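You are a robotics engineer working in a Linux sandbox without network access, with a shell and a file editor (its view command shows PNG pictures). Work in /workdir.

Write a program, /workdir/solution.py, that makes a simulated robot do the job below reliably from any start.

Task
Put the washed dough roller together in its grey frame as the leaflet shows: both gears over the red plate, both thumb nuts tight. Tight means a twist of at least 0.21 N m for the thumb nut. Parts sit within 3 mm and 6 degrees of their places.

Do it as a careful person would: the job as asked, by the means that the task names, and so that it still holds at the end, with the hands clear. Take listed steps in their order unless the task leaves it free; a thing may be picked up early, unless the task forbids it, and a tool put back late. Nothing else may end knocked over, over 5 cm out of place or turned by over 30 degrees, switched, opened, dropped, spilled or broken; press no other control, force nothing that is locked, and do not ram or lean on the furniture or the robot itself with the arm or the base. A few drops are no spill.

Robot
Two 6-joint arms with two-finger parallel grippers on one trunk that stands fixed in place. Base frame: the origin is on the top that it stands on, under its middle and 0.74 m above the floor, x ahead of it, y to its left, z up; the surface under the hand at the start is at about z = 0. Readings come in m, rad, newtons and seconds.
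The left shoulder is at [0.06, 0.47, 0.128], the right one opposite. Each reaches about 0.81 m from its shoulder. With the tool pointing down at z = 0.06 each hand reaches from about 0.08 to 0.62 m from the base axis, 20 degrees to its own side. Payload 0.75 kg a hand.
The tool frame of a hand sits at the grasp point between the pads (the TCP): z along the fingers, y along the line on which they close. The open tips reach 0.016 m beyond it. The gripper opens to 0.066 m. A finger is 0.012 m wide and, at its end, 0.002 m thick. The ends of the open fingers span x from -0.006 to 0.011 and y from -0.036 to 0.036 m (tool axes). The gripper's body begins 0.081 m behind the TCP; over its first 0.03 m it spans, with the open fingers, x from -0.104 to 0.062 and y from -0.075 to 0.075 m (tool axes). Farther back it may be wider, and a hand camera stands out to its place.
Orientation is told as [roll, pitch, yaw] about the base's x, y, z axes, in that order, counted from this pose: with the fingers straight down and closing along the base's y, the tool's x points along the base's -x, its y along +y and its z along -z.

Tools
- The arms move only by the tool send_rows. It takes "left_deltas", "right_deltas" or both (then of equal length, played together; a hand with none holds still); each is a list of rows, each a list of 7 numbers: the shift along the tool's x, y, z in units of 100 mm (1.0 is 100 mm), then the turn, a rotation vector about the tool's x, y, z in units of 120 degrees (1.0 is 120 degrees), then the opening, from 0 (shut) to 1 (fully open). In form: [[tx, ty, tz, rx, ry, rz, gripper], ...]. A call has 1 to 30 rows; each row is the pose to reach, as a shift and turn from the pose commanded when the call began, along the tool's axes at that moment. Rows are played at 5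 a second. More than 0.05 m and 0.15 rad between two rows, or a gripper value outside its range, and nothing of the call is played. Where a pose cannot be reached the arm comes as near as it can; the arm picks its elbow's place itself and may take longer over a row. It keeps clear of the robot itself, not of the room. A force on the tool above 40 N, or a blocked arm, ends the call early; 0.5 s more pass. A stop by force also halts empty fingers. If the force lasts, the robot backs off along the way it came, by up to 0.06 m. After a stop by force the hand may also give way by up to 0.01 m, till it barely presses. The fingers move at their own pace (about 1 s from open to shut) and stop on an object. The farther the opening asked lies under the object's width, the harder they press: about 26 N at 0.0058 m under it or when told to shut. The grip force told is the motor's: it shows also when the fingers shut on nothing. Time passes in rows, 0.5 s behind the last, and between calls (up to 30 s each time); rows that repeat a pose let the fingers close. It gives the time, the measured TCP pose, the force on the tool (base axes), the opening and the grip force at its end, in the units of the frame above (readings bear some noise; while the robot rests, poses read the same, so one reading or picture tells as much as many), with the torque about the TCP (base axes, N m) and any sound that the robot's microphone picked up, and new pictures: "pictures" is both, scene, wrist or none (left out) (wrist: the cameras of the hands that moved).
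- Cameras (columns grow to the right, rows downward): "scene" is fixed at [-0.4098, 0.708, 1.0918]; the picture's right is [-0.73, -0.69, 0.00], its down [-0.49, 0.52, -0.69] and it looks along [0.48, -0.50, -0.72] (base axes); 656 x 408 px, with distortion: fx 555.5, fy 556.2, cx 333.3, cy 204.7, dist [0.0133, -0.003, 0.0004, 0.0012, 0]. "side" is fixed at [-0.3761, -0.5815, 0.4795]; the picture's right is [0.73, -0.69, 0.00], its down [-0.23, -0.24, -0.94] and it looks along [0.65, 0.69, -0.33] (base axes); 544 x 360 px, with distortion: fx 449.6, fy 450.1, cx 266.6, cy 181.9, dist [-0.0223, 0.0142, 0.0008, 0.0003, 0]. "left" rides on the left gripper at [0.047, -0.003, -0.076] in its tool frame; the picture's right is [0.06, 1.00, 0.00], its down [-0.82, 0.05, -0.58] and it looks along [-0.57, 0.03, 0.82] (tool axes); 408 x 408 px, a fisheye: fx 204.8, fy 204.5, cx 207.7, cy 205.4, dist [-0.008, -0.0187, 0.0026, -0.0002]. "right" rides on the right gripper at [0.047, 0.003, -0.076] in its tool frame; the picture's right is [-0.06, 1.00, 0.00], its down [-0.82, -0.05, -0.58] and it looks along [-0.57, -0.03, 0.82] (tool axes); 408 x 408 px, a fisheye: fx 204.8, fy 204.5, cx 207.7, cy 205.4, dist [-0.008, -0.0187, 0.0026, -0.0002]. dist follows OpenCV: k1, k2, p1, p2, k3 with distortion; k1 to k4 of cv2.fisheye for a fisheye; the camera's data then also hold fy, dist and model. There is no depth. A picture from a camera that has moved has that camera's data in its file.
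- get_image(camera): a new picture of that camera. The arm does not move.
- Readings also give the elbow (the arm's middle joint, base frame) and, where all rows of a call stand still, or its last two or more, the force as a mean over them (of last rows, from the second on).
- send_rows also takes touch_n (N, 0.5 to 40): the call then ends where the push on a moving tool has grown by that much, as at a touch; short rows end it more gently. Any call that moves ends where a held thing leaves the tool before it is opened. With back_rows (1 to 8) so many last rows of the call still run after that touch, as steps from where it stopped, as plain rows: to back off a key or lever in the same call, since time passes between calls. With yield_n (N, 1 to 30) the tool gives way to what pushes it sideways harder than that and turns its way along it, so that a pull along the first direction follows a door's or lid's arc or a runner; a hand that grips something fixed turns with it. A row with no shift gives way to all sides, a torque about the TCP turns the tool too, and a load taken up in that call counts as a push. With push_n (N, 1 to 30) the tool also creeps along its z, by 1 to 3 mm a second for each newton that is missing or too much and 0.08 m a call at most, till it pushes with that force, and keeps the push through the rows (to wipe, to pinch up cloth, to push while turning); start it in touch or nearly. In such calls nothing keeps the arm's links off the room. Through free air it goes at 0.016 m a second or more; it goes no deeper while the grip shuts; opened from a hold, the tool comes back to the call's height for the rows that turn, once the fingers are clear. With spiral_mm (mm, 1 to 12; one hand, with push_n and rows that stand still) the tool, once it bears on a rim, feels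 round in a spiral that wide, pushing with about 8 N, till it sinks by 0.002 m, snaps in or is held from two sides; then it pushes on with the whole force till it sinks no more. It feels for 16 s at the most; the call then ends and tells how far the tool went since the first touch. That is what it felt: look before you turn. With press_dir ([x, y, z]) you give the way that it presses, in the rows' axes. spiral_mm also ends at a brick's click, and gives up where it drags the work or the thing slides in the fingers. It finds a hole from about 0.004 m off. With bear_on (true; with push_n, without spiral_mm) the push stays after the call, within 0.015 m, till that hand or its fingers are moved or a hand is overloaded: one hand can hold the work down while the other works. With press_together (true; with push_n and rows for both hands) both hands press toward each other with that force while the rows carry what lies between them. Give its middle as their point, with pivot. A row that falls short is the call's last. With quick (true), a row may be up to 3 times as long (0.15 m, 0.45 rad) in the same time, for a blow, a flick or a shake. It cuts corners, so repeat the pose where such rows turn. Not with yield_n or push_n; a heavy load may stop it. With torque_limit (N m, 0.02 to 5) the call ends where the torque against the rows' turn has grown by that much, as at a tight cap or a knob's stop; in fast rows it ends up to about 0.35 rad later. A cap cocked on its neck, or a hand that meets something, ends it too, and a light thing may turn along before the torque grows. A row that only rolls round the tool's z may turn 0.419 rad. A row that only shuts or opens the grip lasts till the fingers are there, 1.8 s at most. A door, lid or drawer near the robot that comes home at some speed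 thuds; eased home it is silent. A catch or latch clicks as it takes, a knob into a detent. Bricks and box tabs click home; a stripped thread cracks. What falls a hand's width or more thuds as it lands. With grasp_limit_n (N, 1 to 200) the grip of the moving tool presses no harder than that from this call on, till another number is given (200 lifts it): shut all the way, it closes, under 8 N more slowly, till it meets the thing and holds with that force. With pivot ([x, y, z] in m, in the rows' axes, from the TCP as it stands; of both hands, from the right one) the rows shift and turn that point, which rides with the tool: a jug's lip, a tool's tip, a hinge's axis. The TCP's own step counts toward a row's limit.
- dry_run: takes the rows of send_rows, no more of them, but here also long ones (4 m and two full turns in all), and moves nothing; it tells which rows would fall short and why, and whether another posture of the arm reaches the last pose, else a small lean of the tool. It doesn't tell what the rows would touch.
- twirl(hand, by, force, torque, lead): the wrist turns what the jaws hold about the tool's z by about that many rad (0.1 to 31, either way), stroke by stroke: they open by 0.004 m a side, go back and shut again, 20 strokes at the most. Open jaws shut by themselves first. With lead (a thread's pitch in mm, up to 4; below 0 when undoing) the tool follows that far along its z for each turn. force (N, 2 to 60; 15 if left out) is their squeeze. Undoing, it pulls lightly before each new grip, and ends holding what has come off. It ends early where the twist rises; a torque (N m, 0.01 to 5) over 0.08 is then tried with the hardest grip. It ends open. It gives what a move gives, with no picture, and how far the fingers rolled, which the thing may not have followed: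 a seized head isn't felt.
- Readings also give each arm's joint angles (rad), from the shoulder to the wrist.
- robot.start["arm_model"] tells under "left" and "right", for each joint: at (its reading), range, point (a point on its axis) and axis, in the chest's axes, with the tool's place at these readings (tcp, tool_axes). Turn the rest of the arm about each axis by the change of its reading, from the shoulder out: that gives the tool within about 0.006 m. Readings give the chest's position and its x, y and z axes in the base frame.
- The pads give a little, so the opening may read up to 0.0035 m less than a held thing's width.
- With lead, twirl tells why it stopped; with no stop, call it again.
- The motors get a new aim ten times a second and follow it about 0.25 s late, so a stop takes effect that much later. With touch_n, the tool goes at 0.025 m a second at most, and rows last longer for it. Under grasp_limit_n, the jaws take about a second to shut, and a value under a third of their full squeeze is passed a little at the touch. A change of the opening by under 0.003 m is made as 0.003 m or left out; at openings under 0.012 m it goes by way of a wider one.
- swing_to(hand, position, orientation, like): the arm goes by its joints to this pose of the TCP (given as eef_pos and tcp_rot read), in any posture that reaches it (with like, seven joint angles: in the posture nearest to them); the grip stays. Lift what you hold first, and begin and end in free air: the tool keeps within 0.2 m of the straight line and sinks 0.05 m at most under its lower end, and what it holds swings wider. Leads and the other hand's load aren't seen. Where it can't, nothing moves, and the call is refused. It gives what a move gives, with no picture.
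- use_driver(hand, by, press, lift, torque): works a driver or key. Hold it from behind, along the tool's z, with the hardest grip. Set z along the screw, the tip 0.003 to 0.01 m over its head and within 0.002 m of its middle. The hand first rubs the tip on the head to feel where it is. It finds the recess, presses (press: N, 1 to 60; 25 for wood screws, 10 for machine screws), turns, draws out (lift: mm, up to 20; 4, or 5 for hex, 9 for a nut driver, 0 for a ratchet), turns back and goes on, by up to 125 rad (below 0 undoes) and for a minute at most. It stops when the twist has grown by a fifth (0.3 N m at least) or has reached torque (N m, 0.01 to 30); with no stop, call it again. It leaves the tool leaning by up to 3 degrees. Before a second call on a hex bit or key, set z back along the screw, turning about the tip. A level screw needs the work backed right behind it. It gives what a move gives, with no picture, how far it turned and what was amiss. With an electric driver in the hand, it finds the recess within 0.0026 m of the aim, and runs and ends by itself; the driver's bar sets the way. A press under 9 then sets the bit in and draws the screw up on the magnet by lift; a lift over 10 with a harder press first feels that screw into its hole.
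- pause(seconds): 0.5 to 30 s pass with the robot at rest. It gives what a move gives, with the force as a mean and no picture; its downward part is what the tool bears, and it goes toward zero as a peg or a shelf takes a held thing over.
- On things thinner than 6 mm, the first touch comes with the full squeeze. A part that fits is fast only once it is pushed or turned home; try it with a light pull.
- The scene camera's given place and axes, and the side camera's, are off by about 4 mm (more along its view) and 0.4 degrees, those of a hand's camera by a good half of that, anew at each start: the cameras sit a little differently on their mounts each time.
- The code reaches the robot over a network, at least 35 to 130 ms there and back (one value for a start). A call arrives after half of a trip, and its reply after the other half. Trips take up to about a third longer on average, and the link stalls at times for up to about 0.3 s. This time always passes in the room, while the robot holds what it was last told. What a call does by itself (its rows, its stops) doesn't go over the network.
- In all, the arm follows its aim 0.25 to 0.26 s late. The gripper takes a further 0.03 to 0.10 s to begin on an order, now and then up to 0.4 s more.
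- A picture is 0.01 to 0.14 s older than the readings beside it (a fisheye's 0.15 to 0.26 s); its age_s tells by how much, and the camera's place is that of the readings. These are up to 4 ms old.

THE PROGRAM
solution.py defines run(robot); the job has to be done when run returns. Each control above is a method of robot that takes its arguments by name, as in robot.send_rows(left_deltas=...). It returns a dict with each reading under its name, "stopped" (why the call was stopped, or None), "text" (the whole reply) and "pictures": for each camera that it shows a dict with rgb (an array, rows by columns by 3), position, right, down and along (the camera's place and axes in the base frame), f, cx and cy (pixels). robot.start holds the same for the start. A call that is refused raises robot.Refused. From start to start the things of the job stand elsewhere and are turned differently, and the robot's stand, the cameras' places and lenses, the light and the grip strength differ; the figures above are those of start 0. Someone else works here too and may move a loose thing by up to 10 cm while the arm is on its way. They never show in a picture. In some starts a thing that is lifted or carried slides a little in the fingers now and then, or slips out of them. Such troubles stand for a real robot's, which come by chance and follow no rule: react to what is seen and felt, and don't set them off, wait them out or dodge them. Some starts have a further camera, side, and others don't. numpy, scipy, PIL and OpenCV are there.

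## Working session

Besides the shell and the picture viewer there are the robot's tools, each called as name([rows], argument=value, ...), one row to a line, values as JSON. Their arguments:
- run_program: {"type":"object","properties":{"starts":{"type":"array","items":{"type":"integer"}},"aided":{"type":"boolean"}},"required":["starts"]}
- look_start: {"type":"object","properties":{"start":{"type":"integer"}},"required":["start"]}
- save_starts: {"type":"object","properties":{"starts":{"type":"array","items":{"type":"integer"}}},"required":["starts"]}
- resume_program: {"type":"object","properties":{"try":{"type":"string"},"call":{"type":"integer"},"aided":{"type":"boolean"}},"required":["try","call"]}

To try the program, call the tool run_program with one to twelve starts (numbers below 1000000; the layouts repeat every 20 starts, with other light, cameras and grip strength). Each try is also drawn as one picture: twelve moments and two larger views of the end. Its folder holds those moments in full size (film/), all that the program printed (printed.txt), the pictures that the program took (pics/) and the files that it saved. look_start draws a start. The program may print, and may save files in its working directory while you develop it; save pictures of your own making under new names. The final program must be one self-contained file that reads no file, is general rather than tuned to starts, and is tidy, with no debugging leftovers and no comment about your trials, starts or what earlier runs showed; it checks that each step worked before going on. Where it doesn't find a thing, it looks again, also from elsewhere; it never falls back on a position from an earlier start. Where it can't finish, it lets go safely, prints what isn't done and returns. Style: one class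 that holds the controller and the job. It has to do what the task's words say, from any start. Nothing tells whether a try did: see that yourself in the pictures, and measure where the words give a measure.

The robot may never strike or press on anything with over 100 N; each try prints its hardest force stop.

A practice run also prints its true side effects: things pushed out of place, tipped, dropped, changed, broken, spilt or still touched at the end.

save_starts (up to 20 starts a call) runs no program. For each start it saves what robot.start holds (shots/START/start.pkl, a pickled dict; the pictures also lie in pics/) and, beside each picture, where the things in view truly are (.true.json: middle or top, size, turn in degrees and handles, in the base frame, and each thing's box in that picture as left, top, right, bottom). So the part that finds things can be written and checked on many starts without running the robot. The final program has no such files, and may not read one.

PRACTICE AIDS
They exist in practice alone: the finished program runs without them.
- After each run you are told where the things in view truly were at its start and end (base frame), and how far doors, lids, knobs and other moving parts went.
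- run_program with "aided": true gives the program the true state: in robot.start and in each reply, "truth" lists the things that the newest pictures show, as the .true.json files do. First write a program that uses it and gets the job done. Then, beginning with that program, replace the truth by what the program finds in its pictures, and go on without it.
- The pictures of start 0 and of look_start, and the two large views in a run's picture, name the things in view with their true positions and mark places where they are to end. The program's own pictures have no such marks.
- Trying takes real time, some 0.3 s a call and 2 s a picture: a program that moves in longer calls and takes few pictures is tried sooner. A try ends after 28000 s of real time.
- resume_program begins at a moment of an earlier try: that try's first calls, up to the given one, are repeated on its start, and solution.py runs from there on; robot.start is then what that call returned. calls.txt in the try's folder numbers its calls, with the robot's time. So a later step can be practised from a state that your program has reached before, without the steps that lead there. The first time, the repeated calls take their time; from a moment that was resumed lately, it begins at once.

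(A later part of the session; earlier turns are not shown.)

```bash
cd /workdir && sed -n 330,640p solution.py
```

```text
FULL_OPENING = 0.066
PINCH = np.array([2.5, 0, 15.4]) * MM
PAD_SPOTS = PINCH - np.array([(2, 0, 3.2), (-2, 0, 3.2), (0, 0, 1)]) * MM
FINGER_PIECES = [np.vstack([box(-1.6, 8, 0, 3, 15, 15.4), box(-13, 14.5, 3.3, 22, -20, -20),
                            box(-25, 21, 5.5, 27, -45, -45)]),
                 box(-29, 29.5, 6.5, 29, -62, -41), box(-21, 20, 7.5, 28, -74, -60)]
FINGERS = {side: solid([piece * [1, side, 1] for piece in FINGER_PIECES]) for side in (1, -1)}
FINGER_POINTS = surface_points(FINGERS[1], 4.5 * MM)
RAIL = solid([box(-22, 19, -75, 75, -100, -73)])
PALM_POINTS = np.vstack([
    surface_points(RAIL, 6 * MM),
    surface_points(solid([box(-33, 28, -30, 30, -130, -84), box(-102, -48, -21, 21, -150, -90),
                          box(38, 55, -9, 9, -95, -72)]), 7 * MM),
    surface_points(solid([box(-35, 35, -35, 35, -235, -130)]), 20 * MM)])


def hand_points(opening):
    finger = FINGER_POINTS + Y * opening / 2
    return np.vstack([finger, finger * [1, -1, 1], PALM_POINTS])


def finger_lines(opening):
    """Points and directions of the finger edges that the hand camera sees against the room."""
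    corners = np.array([(7.96, 0, 15.4), (-0.9, -0.15, 14.9), (-23.1, 6.1, -45.6),
                        (7.95, 3.56, 15.6), (14.2, 22.2, -19.9)]) * MM + Y * opening / 2
    points, along = [], []
    for a, b, count in ((0, 1, 8), (1, 2, 30), (3, 4, 25)):
        for side in (1, -1):
            start, end = corners[[a, b]] * [1, side, 1]
            points += list(start + np.linspace(0.1, 0.92, count)[:, None] * (end - start))
            along += [unit(end - start)] * count
    return np.array(points), np.array(along)


# ---------------------------------------------------------------- the parts and the steps

TILTS = range(-40, 41, 10)
ALL_ROUND = range(-180, 180, 10)
ON_SIDE, ON_END, OVERTURNED = turn(X, np.pi / 2), turn(Y, np.pi / 2), turn(X, np.pi)


def pinches(point, yaws, width, tilts, beyond=0.0, pinch=PINCH, cost=0.0, seats=True):
    """Grasps with the fingertips at or beyond a point of a part, leaning about the closing line."""
    grasps = []
    for yaw, tilt in itertools.product(yaws, tilts):
        corner = 0 if beyond else 4.5 * abs(np.sin(tilt * DEG))
        tool = (rigid((point + Z * corner) * MM, Z * yaw * DEG) @ TOOL_DOWN @ turn(Y, tilt * DEG)
                @ rigid(Z * beyond * MM - pinch))
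        grasps.append(Bunch(tool=tool, width=width * MM, cost=cost, seats=seats))
    return grasps


def bite(kind, tool, opening):
    """Where along their line open pads would meet a part, and how poorly; None if they wouldn't hold it.

    The tool pose is given in the part's axes.
    """
    step = 0.5 * MM
    across = np.arange(-opening / 2, opening / 2, step)
    lines = apply(tool, PAD_SPOTS[:, None] + across[:, None] * Y)
    ends, squareness = [], 1.0
    for gaps in distance(kind.body, lines.reshape(-1, 3)).reshape(len(lines), -1):
        inside = np.flatnonzero(gaps < 0)
        if len(inside) < 3 or inside[0] < 2 or inside[-1] > len(gaps) - 3:
            return None
        first, last = inside[[0, -1]]
        ends.append(across[[first, last]])
        squareness = min(squareness, min(gaps[first - 2] - gaps[first - 1], gaps[last + 2] - gaps[last + 1]) / step)
    widths = np.ptp(ends, axis=1) + step
    flaw = 20 * (1 - squareness) + 2 * np.ptp(widths) / MM
    return Bunch(width=widths.mean(), middle=np.mean(ends), flaw=flaw) if flaw < 8 and squareness > 0.75 else None


def make_kind(name, colour, pieces, grasps, seats, entry, lines=(), lies=(), **more):
    """A kind of part.

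    `entry` is the height over its seat at which it first has to fit. `alike` are the motions that
    leave it as it is, `rests` the ways it lies on the table, upright first, and `laid` the way in
    which it is laid out. `patch` is the piece of it that shows its colour, and `leeway` how far it
    may seem to sink into its neighbours.
    """
    kind = Bunch(name=name, colour=colour, shape=edge_model(pieces, lines), grasps=grasps,
                 seats=[rigid(np.multiply(seat, MM)) for seat in seats], entry=entry * MM, hover=(entry + 22) * MM,
                 alike=[np.eye(4), turn(Z, np.pi)], yaw_step=10, upright=np.eye(4), laid=np.eye(4), drops=[0.0],
                 mass=0.03, gloss=0.3, pitch=None, handwheel=None, lean_cost=0.0, leeway=3.5 * MM)
    kind.body = kind.patch = kind.shape
    vars(kind).update(more)
    kind.flip = about(rigid(kind.shape.centre), OVERTURNED)
    kind.skin = surface_points(kind.body, 7 * MM)
    kind.spots = np.random.default_rng(0).permutation(surface_points(kind.patch, 4 * MM))[:60]
    kind.rests = [raised(pose, -apply(pose, kind.shape.corners)[:, 2].min()) for pose in (kind.upright, *lies)]
    return kind


def block_kind(name, colour, height, grooves, seat, tips, **more):
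    middle = (0, 0, height / 2)
    grasps = pinches((0, 0, tips), [90], 23, TILTS) + pinches(middle, [90], 23, ALL_ROUND, 2, cost=5)
    for tilt in ALL_ROUND:
        # A finger has to lie across a flange: along the channel between the flanges it would wedge.
        for x in [0] if 40 <= abs(tilt) <= 140 else [10, -10]:
            grasps += pinches((x, 0, height / 2), [0], 38, [tilt], 2, cost=12, seats=False)
    alike, lies = [np.eye(4), turn(Z, np.pi)], [ON_END, ON_SIDE]
    if grooves[0] == grooves[1]:
        alike += [raised(OVERTURNED @ pose, height * MM) for pose in alike]
    else:
        lies.append(OVERTURNED)
    return make_kind(name, colour, block_pieces(height, *grooves), grasps, [(65, 0, seat), (-65, 0, seat)],
                     128 - seat, lies=lies, alike=alike, **more)


def roller_kind(name, handwheel, seat, balance, slope):
    grasps = pinches((balance, 0, 0), [0, 180], 40, range(-30, 31, 10), 8)
    for shift in (0, -12, 12):
        grasps += pinches((balance + shift, 0, 0), [0, 180], 40, TILTS, 5, cost=16 + abs(shift), seats=False)
    return make_kind(
        name, 'brass', roller_pieces(handwheel), grasps,
        [(0.6, 0, seat)], 6, hover=(152 - seat) * MM, handwheel=handwheel, mass=0.25, gloss=0.8,
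        alike=[turn(X, lean * DEG) for lean in (0, -3, 3, -8, 8, -16, 16, -25, 25)], lean_cost=0.4, yaw_step=6,
        upright=turn(Y, -slope * DEG), laid=rigid(Z * 36 * MM), leeway=7 * MM,
        body=solid(roller_pieces(handwheel, ribs=False)), patch=solid([disc(21, 83.5, 93.3)]))


def chute_kind():
    grasps = [grasp for y in (0, -10, 10)
              for grasp in pinches((44.25, y, 22), [90, -90], 3.5, TILTS, cost=(y / 8) ** 2)]
    grasps += pinches((0, 0, 16.5), [0], 56, ALL_ROUND, 6, cost=8, seats=False)
    grasps += pinches((0, 0, 7), [90, -90], 49, range(110, 251, 10), 2, cost=8, seats=False)
    return make_kind('dough chute', 'green', chute_pieces(), grasps, [(0, 53, 45.6), (0, -53, 45.6)], 12.7,
                     lies=[ON_SIDE, OVERTURNED])


def bridge_kind():
    grasps = pinches((0, 0, 4), [0], 28, TILTS) + pinches((0, 0, 6), [0], 28, ALL_ROUND, 2, cost=8, seats=False)
    for y, yaw in itertools.product((26, -26), (90, -90)):
        grasps += pinches((65, y, 6), [yaw], 24, np.sign(y * yaw) * np.arange(40, 141, 10), 3, cost=8, seats=False)
    return make_kind('bridge bar', 'black', bridge_pieces(), grasps, [(0, 0, 128)], 28, lies=[ON_SIDE, OVERTURNED],
                     lines=[ring(4.5, z, 65 * side, 27 * side) for side in (1, -1) for z in (-0.05, 12.05)])


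def nut_kind():
    grasps = [grasp for tilt in (0, 2, -2, 4, -4, 6, -6)
              for grasp in pinches((0, 0, 4.5 + abs(tilt) / 2), [0], 28, [tilt], pinch=PINCH * Z, cost=abs(tilt))]
    for tilt in ALL_ROUND:
        level, beyond = (10.5, 4) if abs(tilt) < 60 else (10.5, 7) if abs(tilt) < 120 else (8.5, 2)
        grasps += pinches((0, 0, level), [0], 28, [tilt], beyond, seats=False)
    return make_kind('thumb nut', 'brass', [cylinder(15, 5.5, 16), cylinder(9, 0, 5.5)], grasps,
                     [(65, 27, 140), (-65, -27, 140)], 16, lines=[ring(4.2, 16.05), ring(4.2, -0.05)],
                     lies=[ON_END, OVERTURNED], alike=[turn(Z, yaw * DEG) for yaw in range(0, 360, 30)],
                     pitch=1.25 * MM)


CHUTE = chute_kind()
STEPS = [block_kind('lower bearing block', 'brass', 18, (1, 0), 30, 6, drops=np.arange(0, 0.041, 0.004)),
         roller_kind('handwheel roller', True, 47.5, 15.3, 2.8),
         block_kind('middle bearing block', 'blue', 41, (1, 1), 48, 26),
         roller_kind('plain roller', False, 88.5, 7.7, 0.4),
         block_kind('upper bearing block', 'black', 38, (0, 1), 89, 25),
         CHUTE, bridge_kind(), nut_kind()]


def headings(kind, rest, step):
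    """The poses of a part that rests in some way, turned about the vertical as far as they differ."""
    def repeats(yaw):
        return any(angle_of(inverse(rest @ alike) @ turn(Z, yaw * DEG) @ rest) < DEG for alike in kind.alike)

    span = step if repeats(30) else 180 if repeats(180) else 360
    return [turn(Z, yaw * DEG) @ rest for yaw in range(0, span, step)]


# ---------------------------------------------------------------- pictures

LYING_SLACK = (8 * MM, 8 * MM, 2.5 * MM, 0.6 * DEG, 0.6 * DEG, 10 * DEG)
FLAT_SLACK = [1.5 * MM] * 3 + [0.1 * DEG] * 2 + [3 * DEG]
FREE_SLACK = [1.5 * MM] * 3 + [3 * DEG] * 3


def project(view, points):
    """Pixels of points in the base frame."""
    p = (points - view.pose[:3, 3]) @ view.pose[:3, :3]
    k = view.dist
    if view.fisheye:
        off_axis = np.hypot(p[:, 0], p[:, 1]) + 1e-12
        angle = np.arctan2(off_axis, p[:, 2])
        a2 = np.minimum(angle, 1.5) ** 2
        flat = p[:, :2] * (angle * (1 + a2 * (k[0] + a2 * (k[1] + a2 * (k[2] + a2 * k[3]))))
                           / off_axis)[:, None]
    else:
        a, b = np.clip(p[:, :2] / np.maximum(p[:, 2:], 1e-3), -1.5, 1.5).T
        r2 = a * a + b * b
        gain = 1 + r2 * (k[0] + r2 * (k[1] + r2 * k[4]))
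        flat = np.c_[a * gain + 2 * k[2] * a * b + k[3] * (r2 + 2 * a * a),
                     b * gain + 2 * k[3] * a * b + k[2] * (r2 + 2 * b * b)]
    return flat * view.focal + view.centre


def sight_line(view, pixel):
    """Direction in the base frame in which a pixel looks."""
    undistort = cv2.fisheye.undistortPoints if view.fisheye else cv2.undistortPoints
    flat = ((np.asarray(pixel, float) - view.centre) / view.focal).reshape(1, 1, 2)
    return view.pose[:3, :3] @ unit(np.r_[undistort(flat, np.eye(3), view.dist).ravel(), 1])


def at_height(view, pixel, height):
    line = sight_line(view, pixel)
    return view.pose[:3, 3] + line * (height - view.pose[2, 3]) / min(line[2], -1e-3)


def make_view(picture):
    """A picture with its lens, its place and its colour gradients."""
    rgb = np.asarray(picture['rgb'], np.float32)[..., :3]
    smooth = cv2.GaussianBlur(rgb, (0, 0), 0.5)
    view = Bunch(
        rgb=smooth, fisheye=picture.get('model') == 'fisheye',
        focal=np.array([picture['f'], picture.get('fy', picture['f'])]),
        centre=np.array([picture['cx'], picture['cy']]),
        dist=np.array(picture.get('dist', [0.0] * 5), float),
        pose=from_axes([picture[axis] for axis in ('right', 'down', 'along')], picture['position']),
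        dx=cv2.Scharr(smooth, -1, 1, 0) / 32, dy=cv2.Scharr(smooth, -1, 0, 1) / 32,
        light=cv2.GaussianBlur(rgb.mean(2), (0, 0), 3) + 25, edges={}, colours=None, fingers=[])
    view.usable = np.zeros(rgb.shape[:2], bool)
    view.usable[3:-3, 3:-3] = True
    if view.fisheye:
        rows, columns = np.indices(rgb.shape[:2])
        view.usable &= np.hypot(columns - view.centre[0], rows - view.centre[1]) < 1.035 * view.focal[0]
    return view


def lookup(image, pixels):
    columns = np.clip(np.rint(pixels[..., 0]).astype(int), 0, image.shape[1] - 1)
    rows = np.clip(np.rint(pixels[..., 1]).astype(int), 0, image.shape[0] - 1)
    return image[rows, columns]


def in_sight(view, points, hiders=()):
    """Which points lie in the picture, with neither the fingers nor the (shape, pose) hiders before them."""
    seen = lookup(view.usable, project(view, points))
    for group, grow in ((view.fingers, 0.8 * MM), (hiders, -0.06 * MM)):
        for shape, pose in group:
            back = inverse(pose)
            eye, local = apply(back, view.pose[:3, 3]), apply(back, points)
            near = seen & (norm(np.cross(unit(local - eye), shape.centre - eye)) < shape.radius + MM)
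            if near.any():
                seen[near] = ~hides(shape, eye, local[near], grow)
    return seen


def facing(shape, sight):
    """Which of the first edge samples, seen along these lines, are creases on the near side or outlines."""
    count = sight.shape[-2]
    left, right = ((sight * normals[:count]).sum(-1) > 0 for normals in (shape.left, shape.right))
    return np.where(shape.smooth[:count], left != right, left | right)


def visible_edges(view, shape, pose, hiders=(), most=500):
    """Indices of the edge samples that show in the picture, and the share that nothing else hides."""
    eye = apply(inverse(pose), view.pose[:3, 3])
    sight = unit(eye - shape.points)
    index = np.flatnonzero(facing(shape, sight) & (np.abs((sight * shape.along).sum(1)) < 0.98))[:3 * most]
    index = index[~hides(shape, eye, shape.points[index])]
    seen = in_sight(view, apply(pose, shape.points[index]), hiders)
    return index[seen][:most], seen.sum() / max(1, len(seen))


def edge_pixels(view, points, along):
    """Pixels of edge points and the normals of the edges there."""
    pixels, ahead = np.split(project(view, np.vstack([points, points + 1e-4 * along])), 2)
    tangent = unit(ahead - pixels)
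    return pixels, np.c_[-tangent[:, 1], tangent[:, 0]]


def find_edges(view, pixels, normals, spread):
    """Offset of the likeliest picture edge along each normal, and the trust in it (0 to 1)."""
    reach = np.ceil(2.5 * spread + 1)
    offsets = np.arange(-reach, reach + 0.1, 0.5, dtype=np.float32)
    (u, v), (nu, nv) = (a.astype(np.float32).T[..., None] for a in (pixels, normals))
    dx, dy = (sum(cv2.remap(image, u + nu * offsets - side * nv, v + nv * offsets + side * nu,
                            cv2.INTER_CUBIC) for side in (-0.9, 0.9)) for image in (view.dx, view.dy))
    across = norm(dx * nu[..., None] + dy * nv[..., None])
    lengthwise = norm(dx * nv[..., None] - dy * nu[..., None])
    strength = np.maximum(across - 0.7 * lengthwise, 0) / (0.042 * lookup(view.light, pixels)[:, None])
    before, here, after = strength[:, :-2], strength[:, 1:-1], strength[:, 2:]
    peak = (here > before) & (here >= after)
    place = np.where(peak, offsets[1:-1] + 0.25 * (before - after)
                     / np.minimum(before - 2 * here + after, -1e-9), 0)
    weight = (peak * here ** 2 / (here ** 2 + 1) * (1 + 0.25 * np.log1p(here))
              * np.exp(-0.5 * (place / spread) ** 2))
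    best = np.arange(len(pixels)), weight.argmax(1)
    return place[best], weight[best] / (weight.sum(1) + 0.25)


def fit_points(view, edges_at, centre, slack, spreads):
    """The motion that lays edges on the picture's edges.

    edges_at(motion) gives the points and directions of the unmoved edges to use. The motion is a
    shift and turn in the axes of the pose `centre`, held back by the six standard deviations `slack`.
    """
    step, result = np.zeros(6), Bunch(motion=np.eye(4), quality=0.0, evidence=0.0, information=np.zeros((6, 6)))
    stiffness, axes = np.diag(1 / np.square(slack)), centre[:3, :3]
    for count, spread in enumerate(spreads):
        if count % 3 == 0:
            points, along = edges_at(result.motion)
            if len(points) < 15:
                result.quality = 0.0
                break
        moved = apply(result.motion, points)
        pixels, normals = edge_pixels(view, moved, along @ result.motion[:3, :3].T)
        offset, trust = find_edges(view, pixels, normals, spread)
        nudged = project(view, (moved + 1e-5 * axes.T[:, None]).reshape(-1, 3)).reshape(3, -1, 2)
        slope = ((nudged - pixels) * normals).sum(2).T / 1e-5
        slope = np.c_[slope, np.cross((moved - centre[:3, 3]) @ axes - step[:3], slope)]
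```

```bash
cd /workdir && sed -n 640,918p solution.py
```

```text
        slope = np.c_[slope, np.cross((moved - centre[:3, 3]) @ axes - step[:3], slope)]
        weighted = slope.T * trust * min(0.5, 150 / len(points)) / spread ** 2
        result.information = weighted @ slope
        step += np.linalg.solve(result.information + stiffness, weighted @ offset - stiffness @ step)
        result.motion, result.quality = about(centre, rigid(step[:3], step[3:])), trust.mean()
        result.evidence = (trust - 0.53).sum()
    return result


def fit(view, shape, pose, slack, hiders=(), centre=None, spreads=(2.5, 2, 1.5, 1.2, 1, 0.8, 0.8)):
    """The pose near the given one in which the shape best matches the picture."""
    shown = []

    def edges_at(motion):
        index, share = visible_edges(view, shape, motion @ pose, hiders)
        shown.append(share)
        return apply(pose, shape.points[index]), shape.along[index] @ pose[:3, :3].T

    if centre is None:
        centre = rigid(apply(pose, shape.centre))
    result = fit_points(view, edges_at, centre, slack, spreads)
    result.pose, result.shown, result.centre = result.motion @ pose, shown[-1], centre
    return result


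def edge_map(view, blur):
    """How much of an edge of each of eight directions lies at or near each pixel."""
    if blur not in view.edges:
        xx, xy, yy = ((a * b).mean(2) / view.light ** 2
                      for a, b in ((view.dx, view.dx), (view.dx, view.dy), (view.dy, view.dy)))
        layers = []
        for angle in np.arange(8) * np.pi / 8:
            c, s = float(np.cos(angle)), float(np.sin(angle))
            across = np.abs(c * c * xx + 2 * c * s * xy + s * s * yy)
            strength = np.maximum(np.sqrt(across) - 1.2 * np.sqrt(np.abs(xx + yy - across)), 0)
            strength = cv2.dilate(strength / (strength + 0.04) * view.usable, np.ones((3, 3)))
            layers.append(cv2.GaussianBlur(strength, (0, 0), blur))
        layers = np.stack(layers, 2)
        view.edges[blur] = layers - 0.6 * layers.mean(2, keepdims=True)
    return view.edges[blur]


def edge_layer(normals):
    return np.rint(np.arctan2(normals[:, 1], normals[:, 0]) * 8 / np.pi).astype(int) % 8


def rank(view, shape, poses, hiders=(), reach=0, blur=1.2, alike=False):
    """(score, pose, pixel of the shape's middle) for each pose, best first.

    Each outline may slide by `reach` pixels. With `alike`, all poses show the same edges.
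    """
    layers = edge_map(view, blur)
    steps = np.linspace(-reach, reach, min(2 * reach + 1, 13))
    slides = np.stack(np.meshgrid(steps, steps), 2).reshape(-1, 1, 2)
    if alike:
        index = visible_edges(view, shape, poses[len(poses) // 2], hiders, 160)[0]
    ranking = []
    for pose in poses:
        if not alike:
            index = visible_edges(view, shape, pose, hiders, 120)[0]
        if len(index) < 15:
            continue
        pixels, normals = edge_pixels(view, apply(pose, shape.points[index]),
                                      shape.along[index] @ pose[:3, :3].T)
        spots = np.clip(np.rint(pixels + slides).astype(int), 0, np.array(layers.shape[1::-1]) - 1)
        scores = layers[spots[..., 1], spots[..., 0], edge_layer(normals)].sum(1) / (len(index) + 10)
        middle = project(view, apply(pose, shape.centre)[None])[0] + slides[scores.argmax(), 0]
        ranking.append((scores.max(), pose, middle))
    return sorted(ranking, key=lambda entry: -entry[0])


def slid(view, shape, pose, pixel):
    """The pose, shifted level so that the shape's middle shows at the pixel."""
    middle = apply(pose, shape.centre)
    return rigid(at_height(view, pixel, middle[2]) - middle) @ pose


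def grounded(view, shape, found):
    """The pose of a fit, moved along its sight line to the height and slant at which it was guessed to rest."""
    level = turn(Z, twist(found.motion)[5]) @ inverse(found.motion) @ found.pose
    return slid(view, shape, level, project(view, apply(found.pose, shape.centre)[None])[0])


def silhouette(view, things):
    """Mask of the pixels that the (shape, pose) things cover."""
    mask = np.zeros(view.usable.shape, np.uint8)
    for shape, pose in things:
        pixels = np.rint(project(view, apply(pose, shape.corners)) * 8).astype(np.int32)
        for piece in np.split(pixels, np.cumsum([len(hull.points) for hull in shape.hulls[:-1]])):
            cv2.fillConvexPoly(mask, cv2.convexHull(piece), 1, shift=3)
    return mask > 0


def widened(mask, pixels):
    return cv2.dilate(mask.astype(np.uint8), np.ones((2 * pixels + 1,) * 2)) > 0


def colour_masks(view):
    """Pixels of each of the parts' colours, judged against the pale table."""
    if view.colours is None:
        sample = view.rgb[::4, ::4][view.usable[::4, ::4]]
        white = np.median(sample[sample.sum(1) >= np.median(sample.sum(1))], 0)
        r, g, b = np.moveaxis((cv2.GaussianBlur(view.rgb, (0, 0), 0.6) + 4) / (white + 4), 2, 0)
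        masks = {'red': (r > 1.7 * g) & (r > 1.6 * b) & (r > 0.25),
                 'green': (g > 1.3 * r) & (g > 1.12 * b) & (g > 0.12),
                 'blue': (b > 1.45 * r) & (b > 1.2 * g) & (b > 0.15),
                 'brass': (g - b > 0.3 * r) & (r > 0.97 * g) & (g - b > 1.5 * (r - g)) & (r > 0.2)}
        masks['black'] = (r + g + b < 1.62) & (r < 1.3 * b + 0.02) & ~np.any(list(masks.values()), 0)
        view.free = view.usable & ~widened(silhouette(view, view.fingers), 2)
        view.colours = {name: mask & view.free for name, mask in masks.items()}
    return view.colours


def blobs(mask):
    """(area, middle pixel) of the patches in a mask, largest first."""
    mask = cv2.morphologyEx(mask.astype(np.uint8), cv2.MORPH_CLOSE, np.ones((3, 3)))
    mask = cv2.morphologyEx(mask, cv2.MORPH_OPEN, np.ones((3, 3)))
    _, _, stats, middles = cv2.connectedComponentsWithStats(mask)
    return sorted(((area, middle) for area, middle in zip(stats[1:, 4], middles[1:]) if area >= 20),
                  key=lambda blob: -blob[0])


def match(view, kind, pose, slack, hiders, centre=None, **options):
    """The fit of a part, scored by its edges and by how well its colours fill their outlines."""
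    result = fit(view, kind.shape, pose, slack, hiders, centre, **options)
    colours = colour_masks(view)
    eye, middle = view.pose[:3, 3], apply(result.pose, kind.patch.centre)
    nearer = [(shape, place) for shape, place in hiders
              if hides(shape, apply(inverse(place), eye), apply(inverse(place), middle)[None])[0]]
    free = view.free & ~silhouette(view, nearer)
    outline = silhouette(view, [(kind.patch, result.pose)]) & free
    rim = widened(outline, 5) & ~widened(silhouette(view, [(kind.shape, result.pose), *hiders]), 1)
    result.filled, spilt = ((colours[kind.colour] & zone).sum() / (outline.sum() + 1) for zone in (outline, rim))
    result.area = outline.sum()
    result.score = result.quality * min(1.0, result.filled + kind.gloss) / (1 + 2 * spilt)
    return result


def best_match(view, kind, poses, slack, hiders):
    return max((match(view, kind, pose, slack, hiders) for pose in poses), key=lambda found: found.score)


def wheel_agrees(view, kind, pose):
    """Whether a roller at this pose shows a handwheel exactly if its kind has one."""
    wheel = silhouette(view, [(HANDWHEEL, pose)]) & view.free & ~silhouette(view, [(kind.patch, pose)])
    return wheel.sum() > 30 and (colour_masks(view)['black'][wheel].mean() > 0.45) == kind.handwheel


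def refind(view, kind, pose, hiders):
    """The match of a part that should lie within a centimetre or so of a pose."""
    reach = int(np.clip(1.5 / norm(pose[:3, 3] - view.pose[:3, 3]), 3, 12))
    centre = rigid(apply(pose, kind.shape.centre))
    poses = [about(centre, turn(Z, yaw * DEG)) @ pose for yaw in (0, -4, 4, -9, 9)]
    ranking = rank(view, kind.shape, poses, hiders, reach)[:3] + rank(view, kind.shape, poses, hiders, 2 * reach, 2)[:2]
    guesses = [slid(view, kind.shape, guess, middle) for _, guess, middle in ranking] or [pose]
    found = best_match(view, kind, guesses, LYING_SLACK, hiders)
    if kind.handwheel is None:
        return found
    other = best_match(view, kind, [grounded(view, kind.shape, found) @ rigid(X * ribs * RIB_PITCH)
                                    for ribs in (-1, 1)], LYING_SLACK, hiders)
    return other if other.score > found.score else found


def refind_either_way(view, kind, pose, hiders):
    """The match of a part that may also lie the other way up."""
    found, flipped = refind(view, kind, pose, hiders), refind(view, kind, pose @ kind.flip, hiders)
    return flipped if flipped.evidence > found.evidence + 2 and flipped.score > GOOD_MATCH else found


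def identify(view, kind, area, pixel, hiders, rests):
    """The best match of a kind of part with a patch of its colour, or None."""
    matches = []
    for rest in rests:
        if 0.25 < area / (silhouette(view, [(kind.patch, slid(view, kind.patch, rest, pixel))]).sum() + 1) < 3:
            poses = [slid(view, kind.patch, pose, pixel) for pose in headings(kind, rest, kind.yaw_step)]
            matches += [match(view, kind, slid(view, kind.shape, pose, middle), LYING_SLACK, hiders) for _, pose, middle
                        in rank(view, kind.shape, poses, hiders, 2 + int(0.25 * area ** 0.5))[:3]]
    matches = [found for found in matches if kind.handwheel is None or wheel_agrees(view, kind, found.pose)]
    return max(matches, key=lambda found: found.score, default=None)


def coloured_spots(views, colour, things, same_colour):
    """Middles of the lumps of space between the things that the views agree to show in a colour, largest first."""
    grid = np.moveaxis(np.mgrid[-0.15:0.75:0.007, -0.8:0.8:0.007, 0.005:0.17:0.007], 0, -1)
    points, tells, shows = grid.reshape(-1, 3), [], []
    for view in views:
        mask, pixels = colour_masks(view)[colour], project(view, points)
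        free = view.free & ~widened(silhouette(view, same_colour), 3)
        sight = view.pose[:3, 3] - points
        tells.append(lookup(free, pixels) & (norm(sight) < np.minimum(0.45, 2 * sight[:, 2])))
        shows.append(lookup(mask, pixels) & tells[-1])
    index = np.flatnonzero(np.sum(shows, 0) >= 2)
    for shape, pose in things:
        index = index[distance(shape, apply(inverse(pose), points[index])) > 2 * MM]
    seen = np.array([in_sight(view, points[index], things) for view in views])
    looks, hits = ((seen & np.array(votes)[:, index]).sum(0) for votes in (tells, shows))
    weights = np.zeros(grid.shape[:3])
    weights.flat[index] = np.maximum(hits - 2 * (looks - hits) - 1, 0)
    labels, count = ndimage.label(weights)
    lumps = [(weights[labels == k].sum(), np.average(grid[labels == k], 0, weights[labels == k]))
             for k in range(1, count + 1)]
    return [middle for weight, middle in sorted(lumps, key=lambda lump: -lump[0]) if weight > 8]


def has_room(kind, pose, things):
    """Whether a part can lie at a pose among things, of which the rest and the leaflet are modelled generously."""
    skin = apply(pose, kind.skin)
    return all(clearance(skin, [(shape, place)]) > -(16 * MM if shape is LEAFLET_STAND else kind.leeway)
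               for shape, place in things if shape is not REST) and skin[:, 2].min() > -8 * MM


def blank_covered(view, spot, reach, hiders):
    """Takes the pixels out of a view in which the surroundings of a spot are hidden."""
    steps = np.arange(-reach, reach, 1.5 * MM)
    points = spot + np.stack(np.meshgrid(steps, steps, [0]), -1).reshape(-1, 3)
    points = points[lookup(view.usable, project(view, points))]
    columns, rows = np.rint(project(view, points[~in_sight(view, points, hiders)])).astype(int).T
    covered = np.zeros_like(view.usable)
    covered[rows, columns] = True
    colour_masks(view)
    view.free = view.free & ~widened(covered, 1)


def agreement(view, kind, turns, places, blur):
    """For many poses at once: how well a part's edges and colour lie on those of the picture."""
    count = 160 if kind.handwheel is None else 400
    points, along, back = kind.shape.points[:count], kind.shape.along[:count], turns.transpose(0, 2, 1)
    shown = facing(kind.shape, (view.pose[:3, 3] - places) @ turns - points)
    pixels, normals = edge_pixels(view, (points @ back + places)[shown], (along @ back)[shown])
    strengths = lookup(edge_map(view, blur), pixels)[np.arange(len(pixels)), edge_layer(normals)]
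    edges = np.zeros(shown.shape)
    edges[shown] = np.where(lookup(view.free, pixels), strengths, 0.1)
    inner = (kind.patch.centre + 0.85 * (kind.spots - kind.patch.centre)) @ back + places
    pixels = project(view, inner.reshape(-1, 3)).reshape(len(turns), -1, 2)
    filled = np.where(lookup(view.free, pixels), lookup(colour_masks(view)[kind.colour], pixels), 0.8)
    return edges.sum(1) / (shown.sum(1) + 10) + 0.3 * filled.mean(1)


def any_poses(views, kind, spot, flat):
    """Likely poses of a part that lies flat, or in any way, with its colour at a spot, by climbing from many."""
    def placed():
        return (middles - turns @ kind.patch.centre)[:, None]

    random, brood = np.random.default_rng(0), 40 if flat else 1
    turns = Rotation.random(4000, random).as_matrix()
    if flat:
        turns = np.repeat([pose[:3, :3] for rest in kind.rests for pose in headings(kind, rest, 10)], brood, 0)
    middles = random.normal(spot, kind.patch.radius * (0.25 if kind.colour == 'black' else 0.17), (len(turns), 3))
    for size in np.geomspace(1, 0.12, 16):
        scores = sum(agreement(view, kind, turns, placed(), 4 if size > 0.5 and not flat else 2) for view in views)
        best = scores.reshape(-1, brood).argmax(1) + np.arange(0, len(scores), brood)
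        best, brood = best[np.argsort(-scores[best])[:int(260 * size)]], 10
        turns, middles = np.repeat(turns[best], brood, 0), np.repeat(middles[best], brood, 0)
        steps = random.normal(0, size, (len(turns), 6)) * (np.arange(len(turns)) % brood > 0)[:, None]
        middles = middles + steps[:, :3] * 3.5 * MM
        turns = Rotation.from_rotvec(steps[:, 3:] * (Z if flat else 5) * MM / kind.shape.radius).as_matrix() @ turns
    return [from_axes(axes.T, place[0]) for axes, place in zip(turns[::brood], placed()[::brood])]


def locate(views, kind, spot, hiders):
    """Score and pose of a part that lies in any way with its colour at a spot. Lying flat is the likelier way."""
    found = [(0.0, None)]
    for view in views:
        blank_covered(view, spot, 1.6 * kind.patch.radius, [thing for thing in hiders if thing[0] is FRAME])
    for flat, slack in ((True, FLAT_SLACK), (False, FREE_SLACK)):
        for pose in any_poses(views, kind, spot, flat):
            scores = []
            for view in views * 2:
                result = match(view, kind, pose, slack, hiders)
                pose = result.pose
                scores.append((result.score, result.shown * min(1, result.area / 50) + 0.05))
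            scores, shares = np.transpose(scores[len(views):])
            if has_room(kind, pose, hiders):
                found.append((np.average(scores, weights=shares) + 0.03 * flat, pose))
    return max(found, key=lambda entry: entry[0])


# ---------------------------------------------------------------- the arms
```

```bash
cd /workdir && cat src/f_track.py
```

```text
    # ------------------------------------------------------------ keeping track of the loose parts

    def wanting(self, kind):
        return len(self.free_seats(kind))

    def all_seen(self, kind, score=0.0):
        """Whether as many loose parts of a kind are known, with more than a score, as are still wanted."""
        return sum(part.kind is kind and part.score > score for part in self.loose) >= self.wanting(kind)

    def unlist(self, part):
        self.loose = [other for other in self.loose if other is not part]
        self.seated = [other for other in self.seated if other is not part]

    def free_seats(self, kind):
        return [seat for seat in kind.seats if not any(part.seat is seat for part in self.seated)]

    def notice(self, view, far=0.42, sought=None):
        """Brings the list of loose parts up to date with a picture. Returns the pose of the part sought."""
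        eye, seen, doubted = view.pose[:3, 3], None, []
        for part in list(self.loose):
            span, hiders = norm(part.pose[:3, 3] - eye), self.scenery(part)
            if part is sought or (span < far and not part.aloft
                                  and visible_edges(view, part.kind.shape, part.pose, hiders)[1] > 0.7):
                unsure = part is sought and part.kind.name in self.tumbled and part.kind.handwheel is None
                found = (refind_either_way if unsure else refind)(view, part.kind, part.pose, hiders)
                fits = found.score > GOOD_MATCH or part is sought and found.quality > 0.65
                if not fits and (part is sought or found.area > 60 and found.filled < 0.3 and found.quality < 0.55):
                    log('  unlist', part.kind.name, part.pose[:2, 3] / MM, round(found.quality, 2), round(found.filled, 2), round(found.score, 2))  #D
                    self.unlist(part)
                elif part is sought or span < part.span + 0.03:
                    part.score = max(found.score, GOOD_MATCH)
                    if fits:
                        part.pose, part.span = grounded(view, part.kind.shape, found), span
                    if part is sought:
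                        seen = found.pose
                    elif part.score < SURE_MATCH:
                        doubted.append(part)
        for colour in ('brass', 'green', 'blue', 'black'):
            known = [(printed(colour) if shape is LEAFLET_STAND else shape, pose)
                     for shape, pose in self.scenery(*doubted) if shape is not REST]
            for area, pixel in blobs(colour_masks(view)[colour] & ~widened(silhouette(view, known), 2)):
                place = at_height(view, pixel, 0.015)
                if norm(place - eye) < far and clearance(place[None], self.bounds()) > 0:
                    self.add_part(view, colour, area, pixel, self.scenery(*doubted))
        rollers = [part.pose for part in self.loose if part.kind.handwheel is not None and part.pose[2, 3] > 0.029]
        if len(rollers) == 2 and abs(norm(rollers[0][:3, 3] - rollers[1][:3, 3]) - 0.09) < 0.01:
            middle = between(*rollers, 0.5)
            self.rest = rigid(middle[:3, 3] * [1, 1, 0], Z * np.arctan2(middle[1, 0], middle[0, 0]))
        snap('notice', view, [(part.kind.shape, part.pose) for part in self.loose], self.fixtures())  #D
        return seen

    def add_part(self, view, colour, area, pixel, hiders):
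        """Lists the part that a patch of colour turns out to be."""
        matches = [(identify(view, kind, area, pixel, hiders, [kind.laid] + kind.rests * (kind.name in self.tumbled)),
                    kind) for kind in STEPS if kind.colour == colour and self.wanting(kind)]
        matches = [(found, kind) for found, kind in matches if found and found.score > GOOD_MATCH and found.shown > 0.6]
        if matches:
            found, kind = max(matches, key=lambda pair: pair[0].score)
            self.enlist(Bunch(kind=kind, pose=grounded(view, kind.shape, found), score=found.score, aloft=False,
                              span=norm(found.pose[:3, 3] - view.pose[:3, 3])))

    def enlist(self, part):
        """Lists a loose part in place of poorer finds at its spot, unless it can't be there."""
        skin = apply(part.pose, part.kind.skin)
        rivals = [other for other in self.loose if norm(middle_of(other) - middle_of(part)) < 15 * MM
                  or clearance(skin, [(other.kind.body, other.pose)]) < -1.4 * MM]
        if has_room(part.kind, part.pose, self.fixtures()) and all(
                other.score < part.score or other.kind is part.kind and other.span > part.span + 0.03
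                for other in rivals):
            for other in rivals:
                self.unlist(other)
            self.loose.append(part)

    def look_from(self, arm, x, y, z, yaw, pitch):
        """The view from one of an arm's looking places, or None if the hand can't go there."""
        tool = hand_pose([x, y * arm.outward, z], -arm.outward * yaw * DEG, pitch * DEG)
        if strain(arm, tool) < np.inf and clearance(apply(tool, hand_points(arm.width)), self.obstacles()) > 0.025:
            self.travel(arm, tool)
            return self.look(arm)
        return None

    def vantages(self, part, pitches):
        """Arms and tool poses from which a part and its height show well, best first."""
        shape, hiders, things = part.kind.shape, self.scenery(part), self.obstacles()
        middle, handy, ranking = middle_of(part), min(self.arms, key=lambda arm: arm.parked), []
        for arm, yaw, pitch in itertools.product(self.arms, range(0, 360, 45), pitches):
            for span in (0.14, 0.16, 0.19, 0.23, 0.29):
                tool = hand_pose(middle, yaw * DEG, pitch * DEG)
                tool[:3, 3] -= apply(tool @ arm.mount, Z * span) - middle
                cost = strain(arm, tool) + 20 * (arm is not handy)
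                hand = apply(tool, hand_points(FULL_OPENING)[::2])
                if cost < 32 and min(clearance(hand, things), hand[:, 2].min() - 0.042) > 0.014:
                    view = Bunch(pose=tool @ arm.mount, fingers=[], **arm.lens)
                    index, share = visible_edges(view, shape, part.pose, hiders, 80)
                    points = apply(part.pose, shape.points[index])
                    pixels, normals = edge_pixels(view, points, shape.along[index] @ part.pose[:3, :3].T)
                    shifts = ((project(view, points + Z * MM) - pixels) * normals).sum(1)
                    ranking.append((share ** 2 * (shifts @ shifts) / (len(index) + 1) / (1 + cost / 20), arm, tool))
                    break
        return [entry[1:] for entry in sorted(ranking, key=lambda entry: -entry[0])]

    def stray_spots(self, kind, views):
        """Where a part could lie and the views show its colour, with nothing known to account for that."""
        parts = self.loose + self.seated
        known = [(part.kind.patch, part.pose) for part in parts if part.kind.colour == kind.colour]
        known.append((printed(kind.colour), self.leaflet))
        if kind.colour == 'black':
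            known += [(HANDWHEEL, part.pose) for part in parts if part.kind.handwheel] + [(FRAME_WALLS, self.frame)]
            known += [thing for thing in self.scenery() if thing[0] is FOOT or thing[0] is REST]
        known = [thing for thing in known if thing[1] is not None]
        spots = coloured_spots(views, kind.colour, self.scenery() + self.bounds(), known)
        return [spot for spot in spots if min(norm((spot - arm.shoulder)[:2]) for arm in self.arms) > 0.125
                and clearance(spot[None], self.scenery(), spot[2]) < kind.shape.radius + 0.01]

    def views_of(self, part, most, pitches=(-25, -10, 5)):
        """Views of a part from different sides, taken one after the other."""
        sights = []
        for arm, tool in self.vantages(part, pitches):
            sight = unit(apply(tool, arm.mount[:3, 3]) - middle_of(part))
            if len(sights) < most and all(sight @ other < np.cos(25 * DEG) for other in sights):
                sights.append(sight)
                arm.grip = 1.0
                self.travel(arm, tool)
                yield self.square_up(self.look(arm))

    def inspect(self, kind, spot):
        """Looks closely at a spot that shows a part's colour, and lists the part if it is there and no shadow."""
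        part = Bunch(kind=kind, pose=rigid(spot - kind.shape.centre), span=0.0)
        with self.keeping_off([halo(kind, spot)]):
            views = list(self.views_of(part, 5))
        if len(views) < 2:
            return
        spot = next((other for other in self.stray_spots(kind, views) if norm(other - spot) < 0.04), spot)
        part.score, part.pose = locate(views, kind, spot, self.scenery())
        log('! inspect', kind.name, spot / MM, len(views), round(part.score, 2), part.pose is not None and (middle_of(part) / MM, part.pose[2, :3]))  #D
        for k, view in enumerate(views): snap('inspect', view, [(kind.shape, part.pose)] * (part.pose is not None), self.scenery(), k + 1 - len(views))  #D
        if part.score > GOOD_MATCH:
            if kind.handwheel is not None:
                part.pose = part.pose @ turn(X, np.arctan2(-part.pose[2, 1], part.pose[2, 2]))
            part.aloft = clearance(apply(part.pose, kind.skin) * [1, 1, 0] + Z * 4 * MM, [(FRAME, self.frame)]) < 0
            if part.score > SURE_MATCH or not (part.aloft and kind.colour == 'black'):
                self.enlist(part)
                self.adopt(part)

    def look_again(self, arm, part):
        """Takes a fresh look at the place of a part that couldn't be taken, and at its neighbours."""
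        spot = apply(part.pose, part.kind.patch.centre)
        self.line(arm, raised(arm.tool, 0.025))
        with self.keeping_off([halo(part.kind, spot)]):
            for view in self.views_of(part, 2):
                self.notice(view, 0.3)
        if part.kind.name in self.tumbled:
            self.inspect(part.kind, spot)

    def adopt(self, part):
        """Counts a part as set in if it has dropped right into a free seat."""
        for seat, alike in itertools.product(self.free_seats(part.kind), part.kind.alike):
            if not part.kind.pitch and is_home(twist(inverse(self.frame @ seat @ alike) @ part.pose)):
                log('! adopted', part.kind.name)  #D
                self.unlist(part)
                part.way = min(self.ways_to_seat(part.kind, seat).values(), key=lambda way: way.cost)
                part.pose, part.seat = self.frame @ seat, seat
                return self.seated.append(part)
        return None

    def square_up(self, view):
        """Corrects the place of a view by the frame, if that shows in it."""
        shift = self.frame @ inverse(self.frame_in(view, self.scenery()))
        view.pose, view.fingers = shift @ view.pose, [(shape, shift @ pose) for shape, pose in view.fingers]
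        return view

    def search(self, kind):
        """Looks for the parts of a kind, keeping well above the frame if a large one may have fallen on it."""
        self.searches += 1
        if self.searches > MOST_SEARCHES:
            raise RuntimeError('no %s was found' % kind.name)
        arms = sorted(self.arms, key=lambda arm: arm.parked)
        self.park(arms[0])
        with self.keeping_off([(SHROUD, self.frame)] if kind.name in self.tumbled and kind.shape.radius > 0.05 else []):
            self.look_over(kind, arms)

    def look_over(self, kind, arms):
        """Looks over the table and the frame again, until all parts of a kind that are wanted have been seen."""
        def visits(spot, since=0):
            return sum(norm(spot - other) < 0.02 for other in self.inspected[since:])

        self.loose, views, earlier = [part for part in self.loose if part.kind is not kind], [], len(self.inspected)
        for arm in arms:
            for place in FIRST_LOOKS + LATER_LOOKS + OUTER_LOOKS:
                view = self.look_from(arm, *place)
                if view is not None:
                    views.append(self.square_up(view))
                    self.notice(view)
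                if self.all_seen(kind, SURE_MATCH):
                    return
            checkpoint(self, 'search', (kind, len(views)))  #D
            for spot in sorted(self.stray_spots(kind, views)[:10], key=visits)[:4]:
                if not self.all_seen(kind, GOOD_MATCH) and not visits(spot, earlier):
                    self.inspected.append(spot)
                    self.inspect(kind, spot)
            if self.all_seen(kind, GOOD_MATCH):
                return

    def survey(self):
        """Calibrates both arms on the frame and lists all that lies on the table."""
        if self.frame is not None: return  #D
        for arm in self.arms:
            views = []
            for place in FIRST_LOOKS + LATER_LOOKS:
                view = self.look_from(arm, *place) if self.leaflet is not None or place[0] < 0.3 else None
                if view is None:
                    continue
                self.sight_frame(arm, view)
                if sum(sighting.arm is arm for sighting in self.sightings) < 3:
                    views.append(view)
                    continue
                if self.leaflet is None:
                    for earlier in views:
                        earlier.pose = true_camera(arm, earlier.q, arm.errors)
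                    self.find_leaflet(views + [view])
                self.notice(view)
            if sum(sighting.arm is arm for sighting in self.sightings) < 3:
                raise RuntimeError('the frame was not found')
        report_survey(self)  #D
```

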